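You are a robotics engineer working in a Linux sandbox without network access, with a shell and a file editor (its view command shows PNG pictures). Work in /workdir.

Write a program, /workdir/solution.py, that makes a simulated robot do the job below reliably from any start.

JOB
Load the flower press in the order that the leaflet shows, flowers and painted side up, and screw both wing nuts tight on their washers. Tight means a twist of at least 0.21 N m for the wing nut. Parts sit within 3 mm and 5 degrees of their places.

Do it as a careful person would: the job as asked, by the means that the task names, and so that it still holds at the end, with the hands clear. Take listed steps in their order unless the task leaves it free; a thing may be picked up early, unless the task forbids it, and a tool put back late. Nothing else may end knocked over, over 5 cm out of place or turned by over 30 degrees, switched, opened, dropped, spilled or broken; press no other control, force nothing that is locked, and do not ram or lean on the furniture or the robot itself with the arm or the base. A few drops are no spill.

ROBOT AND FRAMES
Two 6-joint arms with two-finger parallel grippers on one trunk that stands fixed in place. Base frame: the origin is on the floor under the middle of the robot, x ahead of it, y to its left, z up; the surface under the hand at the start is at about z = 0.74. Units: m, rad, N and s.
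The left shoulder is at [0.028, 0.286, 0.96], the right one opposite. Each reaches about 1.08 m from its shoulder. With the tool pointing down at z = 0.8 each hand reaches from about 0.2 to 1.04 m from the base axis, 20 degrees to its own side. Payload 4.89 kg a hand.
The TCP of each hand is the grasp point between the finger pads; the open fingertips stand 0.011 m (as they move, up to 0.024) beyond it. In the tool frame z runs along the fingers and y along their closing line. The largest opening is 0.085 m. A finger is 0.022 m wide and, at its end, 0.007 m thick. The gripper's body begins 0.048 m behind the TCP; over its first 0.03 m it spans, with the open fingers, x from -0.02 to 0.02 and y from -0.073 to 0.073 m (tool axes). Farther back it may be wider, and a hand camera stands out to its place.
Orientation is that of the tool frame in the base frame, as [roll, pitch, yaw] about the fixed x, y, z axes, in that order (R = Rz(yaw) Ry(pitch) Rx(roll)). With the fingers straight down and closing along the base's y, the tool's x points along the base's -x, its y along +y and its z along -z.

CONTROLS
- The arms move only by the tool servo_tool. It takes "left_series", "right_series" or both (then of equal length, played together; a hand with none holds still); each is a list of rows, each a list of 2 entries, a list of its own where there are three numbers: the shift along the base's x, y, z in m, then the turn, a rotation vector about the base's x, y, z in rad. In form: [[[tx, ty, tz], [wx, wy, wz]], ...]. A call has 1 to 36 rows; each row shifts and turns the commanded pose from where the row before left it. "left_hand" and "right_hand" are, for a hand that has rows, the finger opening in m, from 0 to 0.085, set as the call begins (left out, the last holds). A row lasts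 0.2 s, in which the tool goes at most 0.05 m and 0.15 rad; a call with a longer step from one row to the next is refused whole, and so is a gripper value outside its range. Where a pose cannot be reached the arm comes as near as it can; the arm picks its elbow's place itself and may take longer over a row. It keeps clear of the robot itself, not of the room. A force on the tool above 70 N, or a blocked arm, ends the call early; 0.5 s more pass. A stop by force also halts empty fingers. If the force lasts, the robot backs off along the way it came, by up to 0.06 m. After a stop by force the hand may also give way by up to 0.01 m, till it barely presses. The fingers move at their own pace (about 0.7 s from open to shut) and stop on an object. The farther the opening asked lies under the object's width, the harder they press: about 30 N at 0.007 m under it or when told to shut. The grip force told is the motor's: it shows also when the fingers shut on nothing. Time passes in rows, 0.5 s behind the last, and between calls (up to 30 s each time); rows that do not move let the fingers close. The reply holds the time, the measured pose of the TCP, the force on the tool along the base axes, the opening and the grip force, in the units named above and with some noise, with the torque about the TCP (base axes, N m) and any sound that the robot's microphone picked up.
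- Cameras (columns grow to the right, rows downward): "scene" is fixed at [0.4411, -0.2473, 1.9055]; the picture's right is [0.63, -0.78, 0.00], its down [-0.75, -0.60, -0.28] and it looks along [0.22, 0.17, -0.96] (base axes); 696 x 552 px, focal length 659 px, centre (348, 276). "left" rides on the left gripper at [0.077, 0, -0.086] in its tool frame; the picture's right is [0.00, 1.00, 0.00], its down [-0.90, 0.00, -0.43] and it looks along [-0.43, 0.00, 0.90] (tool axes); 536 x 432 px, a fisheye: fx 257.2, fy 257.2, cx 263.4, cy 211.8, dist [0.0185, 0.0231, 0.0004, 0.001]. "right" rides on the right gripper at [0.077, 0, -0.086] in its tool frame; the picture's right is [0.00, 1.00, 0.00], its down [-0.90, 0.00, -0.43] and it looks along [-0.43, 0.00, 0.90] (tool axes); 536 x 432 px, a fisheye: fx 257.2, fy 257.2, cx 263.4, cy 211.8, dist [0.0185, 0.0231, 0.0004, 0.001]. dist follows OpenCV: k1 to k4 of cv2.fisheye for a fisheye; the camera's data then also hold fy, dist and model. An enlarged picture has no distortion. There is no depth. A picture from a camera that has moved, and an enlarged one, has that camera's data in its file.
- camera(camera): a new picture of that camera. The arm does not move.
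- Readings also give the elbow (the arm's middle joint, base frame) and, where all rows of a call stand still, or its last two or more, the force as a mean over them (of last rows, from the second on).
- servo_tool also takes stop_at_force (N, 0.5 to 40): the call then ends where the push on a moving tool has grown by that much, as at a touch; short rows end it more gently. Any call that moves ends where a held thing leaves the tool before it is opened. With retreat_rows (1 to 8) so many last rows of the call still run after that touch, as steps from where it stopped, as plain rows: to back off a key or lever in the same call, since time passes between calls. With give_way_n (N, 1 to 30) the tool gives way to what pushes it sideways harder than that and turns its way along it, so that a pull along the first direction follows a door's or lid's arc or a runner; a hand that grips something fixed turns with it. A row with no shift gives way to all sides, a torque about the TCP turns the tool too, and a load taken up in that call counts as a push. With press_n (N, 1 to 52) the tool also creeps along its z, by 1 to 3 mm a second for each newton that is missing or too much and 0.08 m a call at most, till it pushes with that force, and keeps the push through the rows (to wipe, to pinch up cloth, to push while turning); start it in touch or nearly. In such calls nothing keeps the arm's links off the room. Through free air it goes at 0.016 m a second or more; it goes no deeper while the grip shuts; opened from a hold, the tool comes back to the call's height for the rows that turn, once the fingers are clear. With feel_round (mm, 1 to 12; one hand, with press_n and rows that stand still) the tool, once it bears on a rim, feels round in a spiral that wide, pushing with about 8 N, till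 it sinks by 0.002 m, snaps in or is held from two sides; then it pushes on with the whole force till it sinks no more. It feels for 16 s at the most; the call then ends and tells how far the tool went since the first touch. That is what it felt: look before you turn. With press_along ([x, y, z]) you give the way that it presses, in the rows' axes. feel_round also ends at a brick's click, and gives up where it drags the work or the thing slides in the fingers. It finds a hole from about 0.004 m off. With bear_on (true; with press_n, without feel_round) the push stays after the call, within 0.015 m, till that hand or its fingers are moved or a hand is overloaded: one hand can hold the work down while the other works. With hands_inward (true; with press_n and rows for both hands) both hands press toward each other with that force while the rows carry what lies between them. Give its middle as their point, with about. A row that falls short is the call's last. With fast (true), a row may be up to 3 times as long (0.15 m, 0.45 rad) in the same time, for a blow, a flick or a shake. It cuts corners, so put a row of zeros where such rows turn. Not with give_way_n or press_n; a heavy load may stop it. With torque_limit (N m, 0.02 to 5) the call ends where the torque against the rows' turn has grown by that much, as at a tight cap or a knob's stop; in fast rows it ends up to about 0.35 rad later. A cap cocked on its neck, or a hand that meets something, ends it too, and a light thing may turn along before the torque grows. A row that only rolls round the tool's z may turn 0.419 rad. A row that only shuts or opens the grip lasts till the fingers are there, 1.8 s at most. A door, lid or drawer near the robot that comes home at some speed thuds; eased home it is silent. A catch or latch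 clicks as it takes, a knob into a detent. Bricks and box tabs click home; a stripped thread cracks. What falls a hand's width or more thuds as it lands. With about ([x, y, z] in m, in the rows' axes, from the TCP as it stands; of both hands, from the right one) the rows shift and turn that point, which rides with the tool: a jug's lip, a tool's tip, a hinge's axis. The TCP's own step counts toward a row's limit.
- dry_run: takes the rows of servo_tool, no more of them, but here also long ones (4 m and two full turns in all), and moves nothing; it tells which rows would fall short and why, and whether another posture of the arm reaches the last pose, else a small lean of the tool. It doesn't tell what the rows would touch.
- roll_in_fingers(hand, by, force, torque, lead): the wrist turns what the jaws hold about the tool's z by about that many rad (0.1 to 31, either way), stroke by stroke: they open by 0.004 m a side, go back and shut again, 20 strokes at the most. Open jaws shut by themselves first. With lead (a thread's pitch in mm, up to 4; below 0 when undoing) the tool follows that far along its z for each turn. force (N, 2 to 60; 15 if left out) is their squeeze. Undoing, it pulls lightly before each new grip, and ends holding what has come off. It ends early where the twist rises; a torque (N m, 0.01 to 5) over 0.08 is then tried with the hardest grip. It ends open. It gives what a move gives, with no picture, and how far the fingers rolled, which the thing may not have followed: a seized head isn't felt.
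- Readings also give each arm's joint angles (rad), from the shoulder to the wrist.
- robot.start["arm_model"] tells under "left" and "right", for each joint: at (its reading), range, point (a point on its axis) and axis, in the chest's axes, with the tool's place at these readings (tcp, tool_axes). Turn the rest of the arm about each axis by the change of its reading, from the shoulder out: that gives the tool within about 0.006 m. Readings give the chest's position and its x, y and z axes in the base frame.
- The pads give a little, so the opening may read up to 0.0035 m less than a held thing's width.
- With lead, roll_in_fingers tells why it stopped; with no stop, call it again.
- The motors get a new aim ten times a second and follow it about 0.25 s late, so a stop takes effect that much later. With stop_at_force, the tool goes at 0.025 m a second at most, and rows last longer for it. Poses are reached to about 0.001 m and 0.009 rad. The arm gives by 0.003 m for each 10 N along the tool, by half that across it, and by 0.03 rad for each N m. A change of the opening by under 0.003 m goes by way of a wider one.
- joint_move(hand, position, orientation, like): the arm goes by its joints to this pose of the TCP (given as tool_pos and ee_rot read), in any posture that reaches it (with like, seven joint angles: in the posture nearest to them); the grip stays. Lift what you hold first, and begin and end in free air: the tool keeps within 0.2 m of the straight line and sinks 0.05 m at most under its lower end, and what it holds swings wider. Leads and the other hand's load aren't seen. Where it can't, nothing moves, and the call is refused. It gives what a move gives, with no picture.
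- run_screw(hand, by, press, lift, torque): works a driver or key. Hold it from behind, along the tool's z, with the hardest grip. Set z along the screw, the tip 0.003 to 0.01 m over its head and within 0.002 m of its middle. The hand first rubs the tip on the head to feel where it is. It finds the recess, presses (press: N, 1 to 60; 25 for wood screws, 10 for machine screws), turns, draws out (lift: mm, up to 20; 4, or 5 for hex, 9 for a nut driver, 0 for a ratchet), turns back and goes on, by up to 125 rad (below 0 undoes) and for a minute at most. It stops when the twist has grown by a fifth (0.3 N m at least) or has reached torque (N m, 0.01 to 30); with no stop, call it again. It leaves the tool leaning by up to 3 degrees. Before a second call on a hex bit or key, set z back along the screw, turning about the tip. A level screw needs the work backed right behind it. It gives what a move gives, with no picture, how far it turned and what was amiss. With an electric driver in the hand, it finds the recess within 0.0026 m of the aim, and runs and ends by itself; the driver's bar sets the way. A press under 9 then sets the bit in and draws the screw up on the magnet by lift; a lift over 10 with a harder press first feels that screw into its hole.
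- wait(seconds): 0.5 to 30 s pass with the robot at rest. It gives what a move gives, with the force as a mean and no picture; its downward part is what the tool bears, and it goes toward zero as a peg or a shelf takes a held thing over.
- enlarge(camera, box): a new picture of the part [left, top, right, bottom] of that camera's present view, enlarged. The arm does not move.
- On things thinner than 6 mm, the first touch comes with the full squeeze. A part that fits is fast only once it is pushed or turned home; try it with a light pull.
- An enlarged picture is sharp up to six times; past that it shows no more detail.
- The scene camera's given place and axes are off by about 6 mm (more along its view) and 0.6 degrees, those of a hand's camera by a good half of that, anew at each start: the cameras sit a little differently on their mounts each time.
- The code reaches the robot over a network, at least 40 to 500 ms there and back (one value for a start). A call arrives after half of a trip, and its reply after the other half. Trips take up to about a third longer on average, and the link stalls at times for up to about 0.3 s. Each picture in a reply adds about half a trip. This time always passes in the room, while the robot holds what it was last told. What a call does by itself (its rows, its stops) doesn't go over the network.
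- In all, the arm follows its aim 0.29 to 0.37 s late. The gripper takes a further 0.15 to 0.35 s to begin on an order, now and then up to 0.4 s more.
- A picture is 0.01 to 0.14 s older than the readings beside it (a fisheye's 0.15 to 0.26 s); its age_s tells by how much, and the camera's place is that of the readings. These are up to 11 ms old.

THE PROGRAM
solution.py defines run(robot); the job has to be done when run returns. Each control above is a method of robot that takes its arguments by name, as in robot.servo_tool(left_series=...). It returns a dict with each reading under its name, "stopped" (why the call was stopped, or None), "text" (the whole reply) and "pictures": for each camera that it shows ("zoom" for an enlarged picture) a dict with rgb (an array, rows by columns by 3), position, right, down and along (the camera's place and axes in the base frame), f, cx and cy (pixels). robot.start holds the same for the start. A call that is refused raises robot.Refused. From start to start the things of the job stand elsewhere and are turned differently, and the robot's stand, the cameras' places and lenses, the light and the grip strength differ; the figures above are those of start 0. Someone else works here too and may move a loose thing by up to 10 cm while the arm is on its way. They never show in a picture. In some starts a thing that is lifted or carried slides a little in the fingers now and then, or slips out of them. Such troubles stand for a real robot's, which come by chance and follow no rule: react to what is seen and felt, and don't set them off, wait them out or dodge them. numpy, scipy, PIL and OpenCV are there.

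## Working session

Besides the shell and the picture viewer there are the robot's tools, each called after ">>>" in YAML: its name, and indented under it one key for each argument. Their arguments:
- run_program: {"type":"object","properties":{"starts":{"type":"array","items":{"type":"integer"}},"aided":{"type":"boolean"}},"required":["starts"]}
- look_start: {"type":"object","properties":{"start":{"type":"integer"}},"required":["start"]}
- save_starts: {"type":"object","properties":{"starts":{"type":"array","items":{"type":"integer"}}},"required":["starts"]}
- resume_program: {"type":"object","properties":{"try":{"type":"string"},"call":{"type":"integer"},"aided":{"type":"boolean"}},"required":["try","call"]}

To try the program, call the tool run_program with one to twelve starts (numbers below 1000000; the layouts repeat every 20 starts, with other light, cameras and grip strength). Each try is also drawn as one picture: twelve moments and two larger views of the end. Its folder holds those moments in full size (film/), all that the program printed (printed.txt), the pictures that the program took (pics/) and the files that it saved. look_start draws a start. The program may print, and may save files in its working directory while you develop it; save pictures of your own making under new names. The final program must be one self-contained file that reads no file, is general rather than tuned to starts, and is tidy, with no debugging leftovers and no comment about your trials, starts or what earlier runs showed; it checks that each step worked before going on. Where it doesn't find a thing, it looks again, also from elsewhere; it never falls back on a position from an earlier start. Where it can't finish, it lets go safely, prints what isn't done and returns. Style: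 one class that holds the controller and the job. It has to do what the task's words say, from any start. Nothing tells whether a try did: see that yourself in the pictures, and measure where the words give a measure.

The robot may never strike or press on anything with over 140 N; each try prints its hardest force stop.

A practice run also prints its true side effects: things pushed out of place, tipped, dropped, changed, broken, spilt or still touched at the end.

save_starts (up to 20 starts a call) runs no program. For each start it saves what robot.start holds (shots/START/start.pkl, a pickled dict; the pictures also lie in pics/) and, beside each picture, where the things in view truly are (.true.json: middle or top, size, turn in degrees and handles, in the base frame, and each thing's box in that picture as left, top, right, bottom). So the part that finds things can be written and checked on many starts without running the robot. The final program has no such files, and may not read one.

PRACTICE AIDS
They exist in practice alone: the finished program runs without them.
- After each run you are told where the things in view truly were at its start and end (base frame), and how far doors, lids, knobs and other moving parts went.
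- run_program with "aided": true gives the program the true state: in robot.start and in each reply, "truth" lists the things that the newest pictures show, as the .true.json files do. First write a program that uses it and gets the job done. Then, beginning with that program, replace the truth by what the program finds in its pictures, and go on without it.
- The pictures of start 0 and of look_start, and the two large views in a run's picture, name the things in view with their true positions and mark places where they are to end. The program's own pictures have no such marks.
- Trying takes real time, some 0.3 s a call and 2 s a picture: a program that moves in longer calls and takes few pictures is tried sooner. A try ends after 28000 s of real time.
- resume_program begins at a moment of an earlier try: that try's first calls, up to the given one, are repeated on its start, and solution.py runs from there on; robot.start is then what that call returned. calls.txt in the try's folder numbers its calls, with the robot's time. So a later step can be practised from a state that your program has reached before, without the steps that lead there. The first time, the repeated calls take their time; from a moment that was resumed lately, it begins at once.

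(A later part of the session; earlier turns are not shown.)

```bash
cd /workdir/dev && sed -n 800,1130p main.py
```

```text
        """Measure the base from above a point of it, searching for it if it has moved; returns the view."""
        for _ in range(3):
            view = self.look_over(self.base, x)
            pose = self.fit_base(view, self.base, 3)
            if pose is not None:
                self.base = pose
                return view
            pose = self.spot_base(view, self.base, 3)
            if pose is None:
                self.search_base()
            elif same_place(pose, self.base):
                return view
            else:
                self.base = at_height(pose, BASE_Z)
        raise Setback("the press base cannot be measured")

    def measure_bolt(self, end):
        view = self.inspect(end * BOLT_X)
        rough = self.bolt(end)
        starts = [shifted(rough, (x, y, 0)) for x, y in product((0, -0.0012, 0.0012), repeat=2)]
        tip, support = best_fit(self.look_closely(view, rough[:3, 3]), bolt_outline, starts,
                                [0.001, 0.001, FIXED, FIXED, FIXED, FIXED], (8, 5, 3), 4)
        self.note("bolt", np.round(tip[:3, 3], 4), np.round((tip - rough)[:3, 3] * 1000, 2), "support", round(support, 2))
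        return (tip if support > 0.7 else rough)[:3, 3]

    # ------------------------------------------------------------ finding loose things

    def spot(self, view, kind, near, radius):
        """Rough poses and scores of loose things of a kind round the point near, the likeliest first."""
        close = radius < 0.1
        if kind in LAYERS:
            found = find_rectangles(view, kind, SHEET_SIZE, near, radius, ALL_YAWS, 0.002, 0.3 if close else 0.4)
        else:
            rings = find_rings(view, kind, near, radius, 0.0005 if close else 0.001, 0.4 if kind == "washer" else 0.5)
            found = ((self.grounded(view, kind, pose), score) for pose, score in rings)
            found = ((pose, score) for pose, score in found if not self.on_bolt(pose))
        found = list(islice((guess for guess in found if self.credible(kind, *guess)), 4))
        self.note(kind, [(np.round(p[:3, 3], 3).tolist(), round(yaw_of(p), 2), round(c, 2)) for p, c in found])
        return found

    def credible(self, kind, pose, score):
        """Whether a find is worth a closer look. Beyond the sheets' places are the leaflet's drawings and the wall."""
        x, y = pose[:2, 3]
        near = x < self.far_edge + 0.12 or not self.layers
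        if kind in LAYERS:
            return near or score > 0.62
        return near and (y > self.right_edge - 0.05 or score > CLEAR)

    def grounded(self, view, kind, pose):
        """A washer's or a nut's rough pose, moved along the line of sight onto the press or down to the table."""
        ray = pose[:3, 3] - view["camera"][:3, 3]
        for z, size in ((BASE_Z + self.stack, SHEET_SIZE), (BASE_Z, BASE_SIZE)):
            moved = shifted(pose, ray * (z + THICKNESS[kind] - pose[2, 3]) / ray[2])
            if np.all(np.abs((inverse(self.base) @ moved)[:2, 3]) < np.array(size) / 2):
                return moved
        return shifted(pose, ray * (LOOSE_Z - pose[2, 3]) / ray[2])

    def find(self, kind, hands):
        """Look over the table, first where a part was lost; the hand that finds one stays in use.

        A washer or a nut that shows only faintly, and not along the way of a lost one, is left to a second round.
        """
        level = TRAY_REST_Z + THICKNESS[kind] if kind in LAYERS else LOOSE_Z
        spots = [(hand, (x, SIDE[hand] * y), 1.0, 0.36, least) for least in (CLEAR * (kind not in LAYERS), 0)
                 for x, y in ((0.57, 0.30), (0.68, 0.26), (0.43, 0.24), (0.55, 0.06)) for hand in hands]
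        trail, self.trail = self.trail, np.empty((0, 2))
        if len(trail):
            spots.insert(0, (self.hand, trail.mean(0), 0.98, 0.26, spots[0][-1]))
        for hand, (x, y), tool_z, radius, least in spots:
            self.use(hand)
            found = self.spot(self.look_from(eye_over((x, y), tool_z)), kind, np.array([x + 0.03, y, level]), radius)
            found = [(rough, score + np.any(np.linalg.norm(trail - rough[:2, 3], axis=1) < 0.04))
                     for rough, score in found]
            for rough, score in sorted(found, key=lambda guess: -guess[1]):
                if score > least and self.stretch(rough, hand) < REACH + 0.02:
                    thing = self.measure_sheet(kind, rough) if kind in LAYERS else self.measure_small(kind, rough)
                    if thing is not None:
                        return thing
        raise Setback(f"no {kind} is in sight")

    def on_bolt(self, pose):
        return any(np.linalg.norm((pose - self.bolt(end))[:2, 3]) < 0.011 for end in (-1, 1))

    def measure_sheet(self, kind, rough):
        """A sheet from straight above, level or aslant; None if it does not show there."""
        for _ in range(3):
            rough = facing(rough, 0.0)
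            view = self.look_from(tool_frame(np.r_[rough[:2, 3], TRAVEL_Z], yaw_of(rough)))
            found = self.spot(view, kind, rough[:3, 3], 0.04)
            if not found:
                return None
            before, rough = rough, facing(found[0][0], yaw_of(rough))
            if distance(before, rough) < 0.015:
                break
        sheet, support = fit_sheet(view, kind, rough)
        self.note("sheet", np.round(sheet[:3, 3], 4), round(yaw_of(sheet), 3), "tilt", np.round(sheet[2, :2], 3), "support", round(support, 2), "colour", round(face_colours(view, kind, sheet).mean(), 2))
        if support < 0.68 or face_colours(view, kind, sheet).mean() < 0.3:
            return None
        return sheet if tilt_of(sheet) > 0.06 else frame(sheet[:3, 3], yaw_of(sheet))

    def measure_small(self, kind, rough):
        """A washer or a wing nut from straight above, the hand clear of leaflet and wall; None if it does not show."""
        for _ in range(3):
            x, y = rough[:2, 3]
            heading = 1.5 if y < self.right_edge + 0.09 else 1.5 * SIDE[self.hand] * (x > 0.6)
            pose, eye = eye_over((x, y), TRAVEL_Z, heading), frame((x, y, TRAVEL_Z + 0.086))
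            view = self.look_from(eye @ self.wall_lean(pose) @ inverse(eye) @ pose)
            found = self.spot(view, kind, rough[:3, 3], 0.03)
            if not found:
                return None
            before, rough = rough, found[0][0]
            if distance(before, rough) < 0.012:
                break
        view = self.look_closely(view, rough[:3, 3])
        thing = self.fit_small(view, kind, rough)
        return fallen_nut(view, rough) if thing is None and kind == "wing nut" else thing

    def fit_small(self, view, kind, rough):
        """A washer or a standing nut at about a rough pose, from an enlarged picture; or None."""
        outline, turn = washer_outline, FIXED
        if kind == "wing nut":
            outline, turn = nut_outline, 0.1
            found = find_rectangles(view, kind, NUT_SIZE, rough[:3, 3], 0.002, ALL_YAWS, 0.0004, 0.0)
            wings, _ = next(found, (rough, 0))
            rough = frame(rough[:3, 3], yaw_of(wings))
        ray = rough[:3, 3] - view["camera"][:3, 3]
        shifts = sorted(product((0, -0.0015, 0.0015), repeat=2), key=np.linalg.norm)
        starts = [shifted(rough, (x, y, 0) + ray * rise / ray[2]) for x, y in shifts for rise in (0, 0.01, -0.01)]
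        pose, support = best_fit(view, outline, starts, [0.003, 0.003, 0.01, FIXED, FIXED, turn], (14, 8, 4, 2), 4)
        self.note("small", kind, np.round(pose[:3, 3], 4), round(yaw_of(pose), 3), "support", round(support, 2))
        return pose if support > 0.62 and abs(pose[2, 3] - rough[2, 3]) < 0.022 else None

    # ------------------------------------------------------------ holding

    def take(self, thing, width, opening, depth, least, along=0.0, lean=np.eye(4)):
        """Grip a thing across its width; returns False if the fingers cannot get down beside it.

        The fingertips go depth below its top face, or at least least where they meet something. Square on, they
        would ride over a thin edge that lies on a surface, so there the hand tips and bites with their corners.
        """
        upright = frame(apply(thing, (along, 0, 0))) @ lean @ frame(yaw=yaw_of(thing))
        low, high = np.sort(apply(inverse(upright) @ thing, [(along, -width / 2, 0), (along, width / 2, 0)])[:, 2])
        up, squeeze = upright[:3, 2], 0.008
        goal = upright @ tool_frame((0, 0, low - depth + fingertip(opening)))
        reached = depth - self.reach_down(goal, up * (high - low + max(depth, 0.008) + 0.004), opening)
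        self.note("take depth", round(reached, 4), "along", along, "lean", round(tilt_of(lean), 2), "of", round(depth, 4))
        if reached < least:
            return False
        if reached < 0.0045 and width > WING_WIDTH:
            corners = upright @ frame((0, 0, low - min(reached + 0.003, depth - 0.001)))
            goal, squeeze = corners @ on_corners(-0.45, opening), 0.005
            noted = self.reach_down(goal, up * (high - low + 0.013), opening)
            self.note("tipped: short", round(noted, 4))
        self.grip(max(width - squeeze, 0))
        self.hold(thing, width)
        return True

    def hold(self, thing, width):
        """Take note of the thing that the fingers have shut on, and make sure that they have it."""
        self.source = self.tool()
        self.held = inverse(self.source) @ thing
        self.held[1, 3] = 0
        self.note("grip", self.reading("width"), self.reading("grasp_force"), self.reading("wrist_force"), np.round(self.held[:3, 3] * 1000, 2))
        self.missed = None if self.grips(width) else thing
        self.check_hold(width)

    def grips(self, width):
        narrowest = max(0.85 * width - 0.002, 0.0012)
        return narrowest < self.reading("width") < width + 0.002 and self.reading("grasp_force") > 5

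    def check_hold(self, width):
        if not self.grips(width):
            self.lose_hold()

    def lose_hold(self):
        self.held = None
        self.spoilt.append(self.source)
        self.trail = np.linspace(self.source[:2, 3], self.tool()[:2, 3], 20)
        raise Setback("the part has slipped out of the fingers")

    def release(self, opening):
        self.held = None
        self.grip(opening)

    def let_go(self):
        """Put what the fingers still hold back, or else down where it is; open them and lift the hand."""
        if self.held is not None:
            with suppress(Setback):
                self.travel(shifted(self.source, (0, 0, 0.02)))
                self.settle(shifted(self.source, (0, 0, 0.016)), 0.0008)
        if self.held is not None:
            self.lower(self.source[2, 3], 0.003, 3)
        self.release(min(self.reading("width") + 0.01, 0.085))
        self.move(at_height(self.tool(), max(TRAVEL_Z, self.tool()[2, 3])), pace=0.02)

    def measure_held(self, kind):
        """See how the thing sits in the fingers; returns the view."""
        view = self.look()
        before = view["tool"] @ self.held
        if kind in LAYERS:
            self.check_hold(SHEET_SIZE[1])
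            starts = slid(before, (0, -0.006, 0.006, -0.012, 0.012), (0, 0.005), (0, -0.1, 0.1))
            roll = 0.005
            if tilt_of(self.held) > 0.05:
                starts, roll = starts[:1] + tipped(view, view["tool"] @ frame(self.held[:3, 3]) @ FINGERS_DOWN), 0.05
            pose, support = best_fit(view, sheet_outline(kind), starts,
                                     [0.003, 0.0005, 0.003, roll, 0.05, 0.005], (5, 3, 2), 4)
        else:
            width, outline = (2 * WASHER_RADIUS, washer_outline) if kind == "washer" else (WING_WIDTH, held_nut_outline)
            self.check_hold(width)
            starts, play = slid(before, (0,), (0, 0.0015, 0.003, 0.0045, 0.006), (0,)), FIXED
            if tilt_of(self.held) > 0.6:
                starts, play = slid(before, (0, -0.001, 0.001, -0.002, 0.002, -0.003, 0.003), (0,), (0,)), 0.002
            pose, support = best_fit(self.look_closely(view, before[:3, 3]), outline, starts,
                                     [play, 0.0003, 0.001, 0.005, FIXED, FIXED], (8, 5, 3), 2)
            x, _, z = (inverse(before) @ pose)[:3, 3]
            pose = before @ frame((x, 0, min(z, 0.0005)))
        self.note("held", np.round((inverse(view["tool"]) @ pose)[:3, 3] * 1000, 2), np.round(step_between(FINGERS_DOWN, inverse(view["tool"]) @ pose)[3:] * 1000), "support", round(support, 2))
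        if support > (0.6 if kind in LAYERS else 0.4):
            self.held = inverse(view["tool"]) @ pose
        return view

    # ------------------------------------------------------------ the layers

    def lay_sheet(self, kind):
        self.pick_sheet(kind)
        self.thread_sheet(kind)
        self.lower(BASE_Z + self.stack + fingertip(SHEET_SIZE[1]) + 0.001 + 0.03 * tilt_of(self.held), 0.005, 6)
        self.note("down", self.reading("tool_pos"), self.reading("wrist_force"))
        self.release(0.066)

    def pick_sheet(self, kind):
        """Grip a sheet by its middle or, if that is hemmed in, nearer to an end, which may have to be pushed clear."""
        sheet = self.find(kind, sorted(SIDE, key=lambda hand: hand != self.hand))
        for way in [-1] * 5 + [1] * 6:
            if any(self.take_sheet(kind, sheet, along) for along in (0, -0.04, 0.04, -0.07, 0.07)):
                self.right_edge = min(self.right_edge, sheet[1, 3])
                self.far_edge = max(self.far_edge, sheet[0, 3], self.base[0, 3])
                return
            self.push_along(sheet, way)
            sheet = self.measure_sheet(kind, sheet)
            if sheet is None:
                break
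        raise Setback(f"the fingers cannot get round the {kind}")

    def take_sheet(self, kind, sheet, along):
        """Grip a sheet at a place along it where no grip has failed yet.

        The hand leans with the sheet, as far as the wall allows and a fingertip still gets beside the low edge.
        It reaches well below the sheet, unless that has fallen and lies so high that another may be under it.
        """
        if any(np.linalg.norm(apply(sheet, (along, 0, 0))[:2] - tool[:2, 3]) < 0.012 for tool in self.spoilt):
            return False
        pitch, roll = np.arcsin(sheet[2, :2])
        low_edge = THICKNESS[kind] + abs(pitch) * SHEET_SIZE[0] / 2 + pitch * along
        most = min(0.6, (low_edge - 0.0012) / 0.0075)
        roll = np.clip(roll, -most, np.clip((sheet[1, 3] - self.right_edge + 0.02) / 0.3, 0, most))
        if sheet[1, 3] < self.right_edge + 0.02 and sheet[2, 3] > TRAY_REST_Z - 0.003 and tilt_of(sheet) < 0.06:
            roll = -0.11
        lean = frame(yaw=yaw_of(sheet)) @ tipping(roll, -pitch) @ frame(yaw=-yaw_of(sheet))
        raised = sheet[2, 3] - THICKNESS[kind] - abs(sheet[2, 1]) * 0.013 > TRAY_REST_Z + 0.0017
        depth = THICKNESS[kind] + (0.001 if raised and self.spoilt else 0.0075)
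        return self.take(sheet, SHEET_SIZE[1], 0.06, depth, -0.0007, along, lean)

    def push_along(self, sheet, way):
        """Push a sheet a little way along its length by its other end, there by the high corner if it lies aslant."""
        corner = apply(sheet, (-way * (SHEET_SIZE[0] / 2 + 0.0135), np.clip(0.12 * sheet[2, 1], -0.017, 0.017), 0))
        start = tool_frame(corner + (0, 0, fingertip(0) - 0.0025), yaw_of(sheet))
        noted = self.reach_down(start, (0, 0, 0.01), 0.0)
        self.advance(shifted(self.tool(), way * 0.028 * sheet[:3, 0]), 0.004, 4)
        self.note("pushed", way, round(noted, 4), np.round((inverse(start) @ self.tool())[:3, 3], 4), self.reading("wrist_force"))
        self.move(shifted(self.tool(), -way * 0.002 * sheet[:3, 0] + (0, 0, 0.01)))

    def thread_sheet(self, kind):
        """Bring the held sheet's holes over both bolts and a little way down them.

        The base is checked beside the sheet, which may hide it altogether from a tipped hand.
        """
        def place(gap, x=0.0, y=0.0):
            return facing(self.base, 0.0) @ frame((x, y, BOLT_LENGTH + gap + THICKNESS[kind]))

        for _ in range(4):
            self.carry(place(0.012, 0.005, 0.012))
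            view = self.measure_held(kind)
            view = covered(view, view["tool"] @ self.held)
            base = self.fit_base(view, self.base, 1, reaches=(6, 3, 2), known=self.base)
            if base is not None:
                self.base = base
            elif tilt_of(self.held) < 0.2:
                raise Setback("the press base has moved")
            self.settle(place(0.007) @ inverse(self.held), 0.0008, BOLT_X)
            noted = self.lower((place(-0.008) @ inverse(self.held))[2, 3], 0.003, 4)
            sheet = self.measure_held(kind)["tool"] @ self.held
            self.note("in: short", round(noted, 4))
            if max(apply(sheet, [(-BOLT_X, 0, 0), (BOLT_X, 0, 0)])[:, 2]) < place(-0.003)[2, 3]:
                return
        raise Setback(f"the {kind} does not go onto the bolts")

    def sheet_lies(self, kind, laid):
        """Whether a sheet of this kind now tops the stack; if so it is counted.

        A spacer hardly stands out from the bare base, so one that was laid need only not show higher up.
        """
        try:
            view = self.inspect(-0.06)
        except Setback:
            if laid:
                raise
            return False
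        place = self.top(THICKNESS[kind])
        sheet, support = fit_outline(view, sheet_outline(kind), place,
                                     [0.002, 0.002, 0.003, 0.02, 0.02, 0.02], (5, 3, 2), parts=5)
        colours = face_colours(view, kind, place)
        self.note("placed", np.round(step_between(np.eye(4), inverse(place) @ sheet) * 1000, 1), "support", round(support, 2), "colour", round(colours.mean(), 2), round(colours.min(), 2))
        lies = colours.min() > 0.15 and support > 0.45 and np.linalg.norm((sheet - place)[:2, 3]) < 0.003
        if laid and not lies and colours.mean() > 0.25:
            sheet, support = fit_sheet(view, kind, place)
            self.note("aslant?", np.round(sheet[:3, 3], 4), round(tilt_of(sheet), 2), "support", round(support, 2))
            lies = support < 0.68 or sheet[2, 3] < place[2, 3] + 0.004
        if lies:
            self.layers.append(kind)
            self.stack += THICKNESS[kind]
        return lies

    # ------------------------------------------------------------ washers and nuts

    def nearer_hands(self, end):
        return sorted(SIDE, key=lambda hand: self.stretch(self.bolt(end), hand))

    def hand_for(self, end, spare):
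        """The hand in use if it reaches a bolt with so much to spare, or else the nearer one."""
```

```bash
cd /workdir/dev && sed -n 1130,1440p main.py
```

```text
        """The hand in use if it reaches a bolt with so much to spare, or else the nearer one."""
        return self.hand if self.stretch(self.bolt(end), self.hand) < REACH - spare else self.nearer_hands(end)[0]

    def inward(self):
        """The heading at which a tipped hand over the press leans away from its side and, far out, toward the robot."""
        return -SIDE[self.hand] * np.interp(self.base[0, 3], [0.45, 0.7], [1.6, 2.3])

    def fetch_small(self, kind, end):
        """Find a washer or a nut, by the hand nearer to its bolt if it can; returns it and the bolt's tip."""
        thing = self.find(kind, self.nearer_hands(end))
        tip = self.measure_bolt(end)
        thing = self.measure_small(kind, thing)
        if thing is None:
            raise Setback(f"the {kind} is no longer where it was seen")
        return thing, tip

    def thread_small(self, kind, end, tip):
        """Bring the held washer or nut over a bolt's tip, feel for the hole and go down the bolt."""
        def place(gap):
            return frame(tip + (0, 0, gap + THICKNESS[kind]), yaw)

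        yaw = self.inward() if tilt_of(self.held) > 0.6 else np.clip(heading_of(self.tool()), -1.5, 1.5)
        for _ in range(4):
            self.carry(place(0.009))
            view = self.measure_held(kind)
            if tilt_of(self.held) < 0.6 and not self.board_stays(view):
                tip = self.measure_bolt(end)
                self.carry(place(0.009))
                self.measure_held(kind)
            self.settle(place(0.004) @ inverse(self.held), 0.0006)
            down, own_weight = place(-0.0075) @ inverse(self.held), self.load()
            short = self.lower(down[2, 3], 0.003, 2.5)
            self.note("in: short", round(short, 4))
            for beyond, rows, feel in ((0.0025, [STILL] * 6, {}), (0.0047, [STILL], {"feel_round": 2.5})):
                if short > beyond:
                    self.servo(rows, press_n=4, press_along=[0, 0, -1], **feel)
                    short = self.tool()[2, 3] - down[2, 3]
                    self.note("felt: short" if feel else "pressed: short", round(short, 4), np.round((self.tool() - down)[:2, 3] * 1000, 1), self.reading("wrist_force"))
            if short < 0.0047 and np.linalg.norm((self.tool() - down)[:2, 3]) < 0.0035 or self.holds_on(own_weight):
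                return
            self.carry(place(0.009))
            tip = self.measure_bolt(end)
        raise Setback(f"the {kind} does not go onto the bolt")

    def holds_on(self, own_weight):
        """Lift the held thing a little; if it takes more than itself along, it is caught and is set down again."""
        low = self.tool()
        self.move(shifted(low, (0, 0, 0.005)), pace=0.003)
        caught = self.load() > own_weight + 0.8
        self.note("pull", round(own_weight, 2), self.reading("wrist_force"), caught)
        if caught:
            self.lower(low[2, 3], 0.003, 4)
        return caught

    def board_stays(self, view):
        """Whether the top board shows where it was last measured."""
        board, support = fit_outline(view, lambda eye: rectangle_sides(SHEET_SIZE), self.top(),
                                     [0.002, 0.002, 0.0005, FIXED, FIXED, 0.02], (5, 3, 2), parts=2)
        self.note("board", np.round((board - self.top())[:3, 3] * 1000, 1), "support", round(support, 2))
        return support > 0.55 and distance(board, self.top()) < 0.003

    def take_washer(self, washer):
        """Grip a washer. One that lies flat takes a steeply tipped hand, from whichever side has room for it."""
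        if self.take(frame(washer[:3, 3]), 2 * WASHER_RADIUS, 0.026, 0.008, 0.0045):
            return
        for heading in np.roll((0.9, 2.1, -2.1, 1.5, -1.5, 2.6, -0.9, -2.6), -self.attempts) * -SIDE[self.hand]:
            if heading > 0 or washer[1, 3] > self.right_edge + 0.15:
                washer = frame(washer[:3, 3], heading)
                goal = shifted(washer, (0, 0, -0.005)) @ on_corners(0.85, 0.023)
                short = self.reach_down(goal, (0, 0, 0.011), 0.023)
                self.note("tipped: short", round(short, 4), round(yaw_of(washer), 2))
                if short < 0.0055:
                    self.grip(0.014)
                    self.hold(washer, 2 * WASHER_RADIUS)
                    return
        raise Setback("the fingers cannot get round the washer")

    def lay_washer(self, end):
        washer, tip = self.fetch_small("washer", end)
        self.take_washer(washer)
        self.thread_small("washer", end, tip)
        self.lower(BASE_Z + self.stack + fingertip(0.018) + 0.001, 0.003, 6)
        self.release(0.03)

    def washer_lies(self, end, laid):
        """Whether a washer lies round a bolt, if need be once the fingertips have pushed down one that hung on it."""
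        if self.on_end("washer", end) is not None:
            return True
        self.use(self.hand_for(end, 0.015))
        astride = tool_frame(apply(self.top(fingertip(0) + 0.003), (end * BOLT_X, 0, 0)))
        self.reach_down(astride, (0, 0, 0.018), 0.011)
        return self.on_end("washer", end) is not None

    def take_nut(self, nut):
        """Grip a nut by its wings; far out to the side the hand leans away from the wall. Returns the lean."""
        nut = facing(nut, 0.9 * nut[1, 3])
        lean = self.wall_lean(nut)
        slant = tilt_of(lean)
        rise, opening = 0.0005 + 0.005 * slant, 0.008 + 0.007 * slant
        if not any(self.take(nut, WING_WIDTH, opening, -rise, -0.0045, along, lean) for along in (0, -0.009, 0.009)):
            raise Setback("the fingers cannot get round the wing nut")
        self.held[:3, :3] = (tipping(-step_between(FINGERS_DOWN, self.held)[3]) @ self.held)[:3, :3]
        return slant

    def stand_on_board(self):
        """Set the held nut down on the top board, where it can be gripped from straight above; returns its pose."""
        yaw = yaw_of(self.tool() @ self.held) - 0.8 * SIDE[self.hand]
        place = frame(apply(self.top(THICKNESS["wing nut"]), (-0.032, 0, 0)), yaw)
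        self.carry(shifted(place, (0, 0, 0.012)))
        self.check_hold(WING_WIDTH)
        self.lower((place @ inverse(self.held))[2, 3] - 0.006, 0.003, 2)
        self.release(0.02)
        return self.nut_at(place)

    def nut_at(self, place):
        self.trail = place[None, :2, 3]
        nut = self.measure_small("wing nut", place)
        if nut is None:
            raise Setback("the wing nut is not on the top board")
        self.trail = self.trail[:0]
        return nut

    def take_fallen(self, nut):
        """Grip a fallen nut; returns by how much the hand can then turn it toward its foot.

        That takes the ends of its wings and a tipped hand. Without room for it, any grip from straight above will do.
        """
        ends = frame(np.r_[apply(nut, (0, 0, 0.007))[:2], TABLE_Z - 0.002], yaw_of(nut) + np.pi / 2)
        grasps = [(ends, -0.55, 0.026, 1.65)] if abs(yaw_of(ends)) < 2.5 else []
        grasps += [(facing(ends @ frame(yaw=yaw), 0.0), 0.0, shut, 0.0)
                   for yaw, shut in ((0.0, 0.026), (1.57, 0.009), (0.8, 0.009), (-0.8, 0.009))]
        for place, pitch, shut, turn in grasps:
            grasp = place @ on_corners(pitch, 0.04)
            self.travel(at_height(grasp, TRAVEL_Z), 0.04)
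            own_weight = self.load()
            place = shifted(place, (0, 0, self.reach_down(grasp, (0, 0, TRAVEL_Z - grasp[2, 3]), 0.04)))
            self.grip(shut)
            self.note("fallen: corner", np.round(place[:3, 3], 4), round(yaw_of(place), 2), turn, self.reading("width"), self.reading("grasp_force"))
            if self.reading("width") > shut + 0.003 and self.reading("grasp_force") > 8:
                self.hold(place, self.reading("width"))
                if not self.holds_on(own_weight):
                    return turn
            self.release(0.04)
        raise Setback("the fingers cannot get round the wing nut")

    def turn_up(self, nut):
        """Bring a fallen nut to the top board and set it down there, on its foot if it can be; returns its pose."""
        turn = self.take_fallen(nut)
        width = self.reading("width")
        place = frame(apply(self.top(), (-0.024, 0, 0)), self.inward())
        goal = place @ tipping(pitch=turn) @ inverse(self.held)
        over = tool_frame(np.r_[place[:2, 3], 0.89], heading_of(goal))
        self.travel(over)
        self.move(at_height(goal, 0.89), shifted(goal, (0, 0, 0.035)))
        self.check_hold(width)
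        noted = self.lower(goal[2, 3] - 0.004, 0.003, 2.5)
        self.note("set down: short", round(noted, 4), self.reading("width"))
        self.release(0.046)
        self.move(at_height(self.tool(), 0.89), over, pace=0.02)
        return self.nut_at(shifted(place, (0, 0, THICKNESS["wing nut"])))

    def start_nut(self, end):
        """Set a nut on a bolt, by way of the top board if it has to be turned up, gripped anew or handed over.

        One that seems to stand, but whose wings the fingers have missed, is upside down.
        """
        nut, tip = self.fetch_small("wing nut", end)
        if nut[2, 2] > 0 and self.missed is not None and distance(nut, self.missed) < 0.005:
            nut = facing(nut, -np.pi / 2) @ tipping(np.pi)
        hand = self.hand_for(end, 0.015)
        for _ in range(5):
            if nut[2, 2] < 0:
                nut = self.turn_up(nut)
            elif self.take_nut(nut) > 0.05 or self.hand != hand:
                nut = self.stand_on_board()
            else:
                self.thread_small("wing nut", end, tip)
                self.release(0.02)
                return
            if self.hand != hand:
                self.use(hand)
                tip, nut = self.measure_bolt(end), self.nut_at(nut)
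        raise Setback("the wing nut does not stand upright")

    def on_end(self, kind, end):
        """The washer or the nut that sits on one of the bolts, or None."""
        view = self.inspect(end * BOLT_X)
        z = self.top(THICKNESS[kind])[2, 3] if kind == "washer" else BASE_Z + BOLT_LENGTH - 0.002
        rough = at_height(self.bolt(end), z)
        thing = self.fit_small(self.look_closely(view, rough[:3, 3]), kind, rough)
        if thing is None or np.linalg.norm((thing - self.bolt(end))[:2, 3]) > 0.003 or abs(thing[2, 3] - z) > 0.012:
            return None
        return thing

    def nut_stands(self, end, laid):
        return self.on_end("wing nut", end) is not None

    # ------------------------------------------------------------ screwing

    # The fingers shut on the bolt's end, so that they make a slot for the wings, and their tips bear on the hub.

    def above_seat(self):
        """How far the fingertips stand above the hub of a nut that sits on its washer."""
        return self.tool()[2, 3] - fingertip(0) - self.top(THICKNESS["washer"] + THICKNESS["wing nut"])[2, 3]

    def stroke(self, hard):
        """Shut the fingers and turn the nut on; returns after what angle its twist stopped the turn, or None."""
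        heading = heading_of(self.tool())
        turn = STROKE_END - heading
        if hard:
            self.servo([STILL] * 4, SLOT, press_n=6)
            first = max(turn, -0.5)
            stopped = self.servo([STILL] * 7 + rolling_rows(first, 0.08) + rolling_rows(turn - first, 0.15), 0.0,
                                 press_n=HOLD_DOWN, torque_limit=TWIST)
        else:
            stopped = self.servo([STILL] * 4 + rolling_rows(turn, 0.415), SLOT, press_n=6, torque_limit=0.14)
        self.note("stroke", hard, round(self.above_seat(), 4), self.reading("tool_pos"), round(heading, 2), round(heading_of(self.tool()), 2), self.reading("width"), self.reading("wrist_force"), self.reading("wrist_torque"))
        if not -0.002 < self.above_seat() < 0.009 or self.reading("width") > 0.0112:
            raise Setback("the fingers are not on the wing nut's hub")
        return heading - heading_of(self.tool()) if "torque" in (stopped or "") else None

    def leave_wings(self, back=0.0):
        """Take back the push, open the fingers and roll them back round the wings."""
        ease = ARM_GIVE * max(self.reading("wrist_force")[2], 0)
        if self.servo(rising_row(ease + 0.0005) + [STILL] * 3 + rolling_rows(back, 0.415), ROUND_WINGS):
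            raise Setback(self.state["stopped"])

    def screw_down(self, end):
        """Run a nut down in half turns, and turn it on, the base held down, till its twist stops the hand at once."""
        self.use(self.hand_for(end, 0.03))
        nut = self.on_end("wing nut", end)
        if nut is None:
            self.start_nut(end)
            raise Setback("the wing nut had come off its bolt")
        slot = tool_frame(nut[:3, 3] + (0, 0, fingertip(0) + 0.0015), yaw_of(facing(nut, 0.1)))
        self.travel(slot, ROUND_WINGS)
        hard = self.above_seat() < 0.003
        for _ in range(30):
            self.settle(slot, 0.0007)
            turned = self.stroke(hard)
            height, hub = self.above_seat(), self.tool()[:3, 3]
            wings = heading_of(self.tool()) + max(self.reading("width") - WING_WIDTH, 0) / 0.022
            tight = hard and turned is not None and turned < 0.45
            wings += np.pi * (wings + np.pi < STROKE_START and not tight)
            self.leave_wings(wings - heading_of(self.tool()))
            if tight:
                break
            hard = hard or turned is not None or height < 0.002
            slot = tool_frame(np.r_[slot[:2, 3], hub[2] + 0.0015], wings)
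        else:
            raise Setback("the wing nut does not get tight")
        if height > 0.0015:
            raise Setback("the wing nut binds above its washer")

    # ------------------------------------------------------------ the job

    def attempt(self, act, check, subject):
        """Do a step till its check shows that it worked; returns what stood in its way, or None."""
        trouble, acted, self.spoilt = None, False, []
        for self.attempts in range(12):
            try:
                if trouble is not None:
                    self.let_go()
                    if check(subject, acted):
                        return None
                acted = False
                act(subject)
                acted = True
                if check(subject, acted):
                    return None
                trouble, acted = "the part is not in its place", False
            except (Setback, self.robot.Refused, ValueError, cv2.error) as setback:
                trouble = setback
            self.note("SETBACK", trouble)
        return trouble

    def steps(self):
        """Each step's name, what does it, what checks it and what it concerns."""
        for hand in ("right", "left"):
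            yield f"finding the press with the {hand} hand", self.calibrate, lambda hand, done: done, hand
        for number, kind in enumerate(LAYERS, 1):
            yield f"layer {number} ({kind})", self.lay_sheet, self.sheet_lies, kind
        for number, end in enumerate((1, -1), 1):
            yield f"washer {number}", self.lay_washer, self.washer_lies, end
        for number, end in enumerate((1, -1), 1):
            yield f"setting on wing nut {number}", self.start_nut, self.nut_stands, end
        for name, end in (("tightening wing nut 2", -1), ("tightening wing nut 1", 1), ("checking wing nut 2", -1)):
            yield name, self.screw_down, lambda end, done: done, end

    def do_job(self):
        steps = list(self.steps())
        for index, (name, *step) in enumerate(steps):
            self.note("STEP", name)
            trouble = self.attempt(*step)
            if trouble is not None:
                print(f"Stopped: {trouble}. Not done: " + ", ".join(name for name, *_ in steps[index:]))
                break
        else:
            print("The press is loaded and both wing nuts are tight.")
        for withdraw in (self.let_go, self.park):
            try:
                withdraw()
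            except (Setback, self.robot.Refused) as setback:
                print(f"The hand could not withdraw as planned: {setback}")


def run(robot):
    FlowerPress(robot).do_job()
```

```bash
cd /workdir/dev && cat t53.py; cat ed.py; cat build.sh; cat hooks.py; cat x16.py; cat chk.sh; cat e25.py | head -40
```

```text
from off import *
import re
def brass_slide(view, before):
    sinks = np.arange(-0.004, 0.0101, 0.0001)
    x, z = WING_CORNERS[0]
    pts = apply(before, [(-x, y, z - s) for s in sinks for y in (-0.0007, 0, 0.0007)])
    b = likeness(sample(view["image"], project(view, pts)[None]), "wing nut").reshape(-1, 3).mean(1)
    c = np.cumsum(b - 0.5)
    return sinks[c.argmax()], b
R=[]
for f in sorted(glob.glob('/workdir/runs/0[23]*/log.txt')):
    if int(f.split('/')[-2][:3])<27: continue
    L=open(f).read().split('\n'); nut=False
    for i,l in enumerate(L):
        if 'STEP' in l: nut='nut' in l
        if nut and '] held' in l:
            n=int(re.search(r' v(\d+)',l).group(1)); r=f.split('/')[-2]+f':{n}'; v=lv(r)
            if v['held'] is None: continue
            before=v['tool']@v['held']; z=float(l.split('[')[2].split(']')[0].split()[2])-v['held'][2,3]*1000
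            s,b=brass_slide(v,before)
            sh=[m.split('short')[1].split()[0] for m in L[i+1:i+9] if ': short' in m]
            R.append((r,z,float(l.split()[-1]),s*1000,b[:10].mean(),b[-10:].mean(),sh))
pickle.dump(R,open('/tmp/held.pkl','wb'))
a=np.array([r[1:6] for r in R]); print(len(R),'median',np.median(a,0),'sd of colour slide',np.percentile(a[:,2],[2,10,50,90,98]))
for r in R:
    if abs(r[1])>1.2 or abs(r[3])>1.2 or r[4]<0.8: print(r[0],*np.round(r[1:6],2),r[6])
class Ed:
    def __init__(s,f='/workdir/dev/main.py'): s.f=f; s.s=open(f).read()
    def sub(s,a,b,all=False):
        n=s.s.count(a); assert n>=1,('missing',a); assert all or n==1,('many',n,a); s.s=s.s.replace(a,b)
    def between(s,a,b,new):
        i=s.s.index(a); j=s.s.index(b,i+1); s.s=s.s[:i]+new+s.s[j:]
    def method(s,name,new):
        import re
        m=re.search(r'^    def '+name+r'\(.*?(?=^    def |^    # ---|^\S)',s.s,re.S|re.M); assert m,name
        tail='\n\n' if s.s[m.end()]!=' ' else '\n'
        s.s=s.s[:m.start()]+(new.strip('\n')+'\n'+tail if new else '')+s.s[m.end():]
    def func(s,name,new):
        import re
        m=re.search(r'^def '+name+r'\(.*?(?=^def |^# ---|^class )',s.s,re.S|re.M); assert m,name
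        s.s=s.s[:m.start()]+(new.strip('\n')+'\n\n\n' if new else '')+s.s[m.end():]
    def save(s): open(s.f,'w').write(s.s)
#!/bin/bash
set -e; cd /workdir/dev; cat main.py hooks.py "$@" > ../solution.py; python3 -m py_compile ../solution.py; date


# ======================= development hooks =======================
import pickle as _pk, traceback as _tb, sys as _sys, os as _os
class _Count:
    def __init__(s, robot): s._r = robot; s.n = 0; s.start = robot.start; s.Refused = robot.Refused; s.truth = robot.start.get('truth'); s.t = robot.start['t']; s.log=None
    def __getattr__(s, name):
        f = getattr(s._r, name)
        def g(**k):
            r = f(**k); s.n += 1
            if r.get('truth'): s.truth = r['truth']
            s.t = r.get('t', s.t)
            for l in r['text'].split('\n'):
                if s.log and ('sound' in l or 'heard' in l or 'short' in l or 'thud' in l or 'crack' in l or 'click' in l): s.log('TEXT', l)
            return r
        return g
class Dev(FlowerPress):
    def __init__(s, robot):
        s.logf = open('log.txt', 'w'); s.nv = 0
        super().__init__(_Count(robot)); s.robot.log = s.note
    def note(s, *w):
        print(f'[{s.robot.n} {s.robot.t:.0f}s v{s.nv}]', *w, file=s.logf, flush=True)
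        if w[0] == 'STEP': s.checkpoint(str(s.robot.n))
    def as_view(s, picture):
        v = super().as_view(picture); s.nv += 1
        d = {k: x for k, x in v.items() if k not in ('image', 'smooth')}
        d.update(png=cv2.imencode('.png', picture['rgb'])[1], balance=s.balance[s.hand], hand=s.hand, truth=s.robot.truth, call=s.robot.n,
                 by=[f.name for f in _tb.extract_stack()[-6:-1]], base=s.base, stack=s.stack, held=s.held, mount=s.mount[s.hand])
        _pk.dump(d, open(f'v{s.nv:03d}.pkl', 'wb'))
        return v
    def checkpoint(s, name):
        _pk.dump({k: v for k, v in s.__dict__.items() if k not in ('robot', 'logf', 'state', 'nv', 'steps') and not callable(v)}, open(f'ck_{name}.pkl', 'wb'))
START = int(_os.getcwd().split('start')[-1])
RESUME = {}
def script(d): d.do_job()
class _Resumed:
    def __init__(s, robot):
        s._r = robot; s.Refused = robot.Refused
        s.start = {**_pk.load(open(f'/workdir/shots/{START % 20}/start.pkl', 'rb')), **{k: v for k, v in robot.start.items() if k != 'pictures'}}
    def __getattr__(s, name): return getattr(s._r, name)
def truth(d, word, near=None):
    ts = [t for t in d.robot.truth or [] if word in t['name']]
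    if near is not None: ts = sorted(ts, key=lambda t: np.linalg.norm(np.subtract(t['centre'][:2], near[:2])))[:1]
    return [(t['centre'], t['yaw'], t['tilt']) for t in ts]
def from_step(d, name):
    steps = list(d.steps()); i = [k for k, s in enumerate(steps) if s[0].startswith(name)][0]
    d.steps = lambda: steps[i:]
    d.do_job()
def run(robot):
    np.set_printoptions(suppress=True, linewidth=200, legacy='1.25')
    d = Dev(_Resumed(robot) if START in RESUME else robot)
    if START in RESUME: d.__dict__.update(_pk.load(open('/workdir/runs/%s/ck_%s.pkl' % RESUME[START], 'rb')))
    try:
        script(d)
    except Exception:
        d.note(_tb.format_exc()); print('EXC', _tb.format_exc()[-300:])
    d.checkpoint('end')
# mixed harness: sheet drops, washer drops / nut topples, nut handover
import random as _rd
_rng = _rd.Random(START)
def drop_on_way(d, carry, place, topple):
    servo = d.servo
    def split(rows, grip=None, **o):
        d.servo = servo
        if topple:
            servo(rows[:max(3, int(len(rows) * _rng.uniform(0.45, 0.7)))] + [STILL])
            if distance(d.tool(), d.top()) > 0.14: d.lower(0.81, 0.004, 3)
            d.move(d.tool() @ tipping(_rng.choice((-1, 1)) * 1.1))
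            d.note('DROP', d.reading('tool_pos')); d.held = None; d.grip(0.03)
            d.move(tool_frame(np.r_[d.tool()[:2, 3], 0.86], heading_of(d.tool())))
        else:
            k = _rng.randint(2, len(rows) - 3)
            servo(rows[:k]); d.note('DROP', k, len(rows), d.reading('tool_pos')); d.held = None
            servo(rows[k:k + 4], min(0.085, d.reading('width') + 0.012))
        d.lose_hold()
    d.servo = split
    carry(place)
SHARES = dict(layer=0.15, washer=0.6, nut=0.7)
HANDOVER = (6, 12, 0)
def script(d):
    carry = d.carry; find = d.find
    for name, act, check, subject in list(d.steps())[:14]:
        d.note('STEP', name)
        what = [w for w in SHARES if w in name]
        todo = [1] if what and _rng.random() < SHARES[what[0]] else []
        d.find = find
        if START % 20 in HANDOVER and 'nut 1' in name:
            todo = []; d.find = lambda kind, hands: find(kind, hands[::-1])
        dropped = bool(todo); t0 = d.robot.t; calls = [0]
        d.carry = lambda place: drop_on_way(d, carry, place, 'nut' in name) if todo and todo.pop() else carry(place)
        def act2(s):
            calls[0] += 1
            if calls[0] > 6 or d.robot.t - t0 > 450: raise Setback('harness: enough')
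            act(s)
        trouble = d.attempt(act2, lambda s, laid: check(s, laid) if calls[0] <= 6 and (laid or d.robot.t - t0 < 450) else False, subject)
        if dropped or calls[0] > 1 or 'nut' in name: d.note('RESULT', name, 'dropped' if dropped else 'plain', 'OK' if trouble is None else 'FAIL', calls[0], round(d.robot.t - t0))
        if trouble is not None and 'layer' in name: break
#!/bin/bash
# chk.sh RUN: setbacks and oddities of a dev run
for d in /workdir/runs/$1_*; do echo "== ${d##*start}: $(awk '/STEP/{s=$0; sub(/.*STEP /,"",s)} /SETBACK|felt|pull|aslant|Traceback|thud|crack|pushed/{l=$0; sub(/^\[[^]]*\] /,"",l); printf "%s: %s; ", substr(s,1,22), substr(l,1,48)}' $d/log.txt | cut -c1-420)"; done
from ed import Ed
e=Ed()
e.sub('''        astride = tool_frame(''','''        self.use(self.hand_for(end, 0.015))
        astride = tool_frame(''')
e.save()
```

```bash
cd /workdir/dev && cat off.py; ls ../runs | tail -15
```

```text
import sys,pickle,json,glob; sys.path.insert(0,'/workdir/dev')
from main import *
from PIL import Image
np.set_printoptions(suppress=True,linewidth=200,precision=4,legacy='1.25')
class Fake:
    def __init__(s,st): s.start=st
_st={}
def start_job(i):
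    st=pickle.load(open(f'/workdir/shots/{i}/start.pkl','rb')); j=FlowerPress(Fake(st)); j.note=lambda *w:print('   ',*w)
    return j,st
def lv(f):
    if not f.endswith('.pkl'): r,n=f.split(':'); f=f'/workdir/runs/{r}/v{int(n):03d}.pkl'
    d=pickle.load(open(f,'rb')); d['rgb']=cv2.imdecode(d['png'],1); d['image']=(d['rgb']*d['balance']).astype(np.float32); d['image']=d['image']/(exposure(d['image']) if d['dist'] is not None else 1); d['image']=d['image'].astype(np.float32); d['smooth']=cv2.GaussianBlur(d['image'],(0,0),0.7); d.setdefault('covers',[]); return d
def grid(ims,cols,out='/workdir/pics/m.png',w=None):
    ims=[np.clip(i,0,255).astype(np.uint8) for i in ims]; ims=[i if i.ndim==3 else np.dstack([i]*3) for i in ims]
    if w: ims=[cv2.resize(i,(w,i.shape[0]*w//i.shape[1]),interpolation=cv2.INTER_AREA if w<i.shape[1] else cv2.INTER_CUBIC) for i in ims]
    H=max(i.shape[0] for i in ims);W=max(i.shape[1] for i in ims); o=np.zeros((H*((len(ims)+cols-1)//cols),W*cols,3),np.uint8)
    for k,i in enumerate(ims): o[k//cols*H:k//cols*H+i.shape[0],k%cols*W:k%cols*W+i.shape[1]]=i
    Image.fromarray(o).save(out)
def dots(im,uv,c=(255,0,0),r=0.8):
    for p in np.atleast_2d(uv):
        if np.abs(p).max()<5000: cv2.circle(im,tuple((p*16).astype(int).tolist()),int(r*16),c,-1,cv2.LINE_AA,4)
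def label(im,t): cv2.putText(im,str(t),(5,22),0,0.7,(255,255,0),2); return im
def overlay(v,outline,pose,falling=None,r=0.9):
    im=np.clip(v['image'],0,255).astype(np.uint8); e=find_edges(v,outline,pose,2,falling)
    if e is None: return im
    px=project(v,apply(pose,e.points)); ok=e.found&(np.abs(np.sum((px-e.pixels)*e.across,1))<(0.7 if v['dist'] is not None else 1.2))
    dots(im,px[ok],(0,255,0),r); dots(im,px[~ok],(255,0,0),r); return im
037_start182
037_start186
037_start189
038_start252
038_start253
038_start254
038_start255
038_start256
038_start257
038_start258
038_start259
038_start260
038_start261
038_start262
038_start263
```

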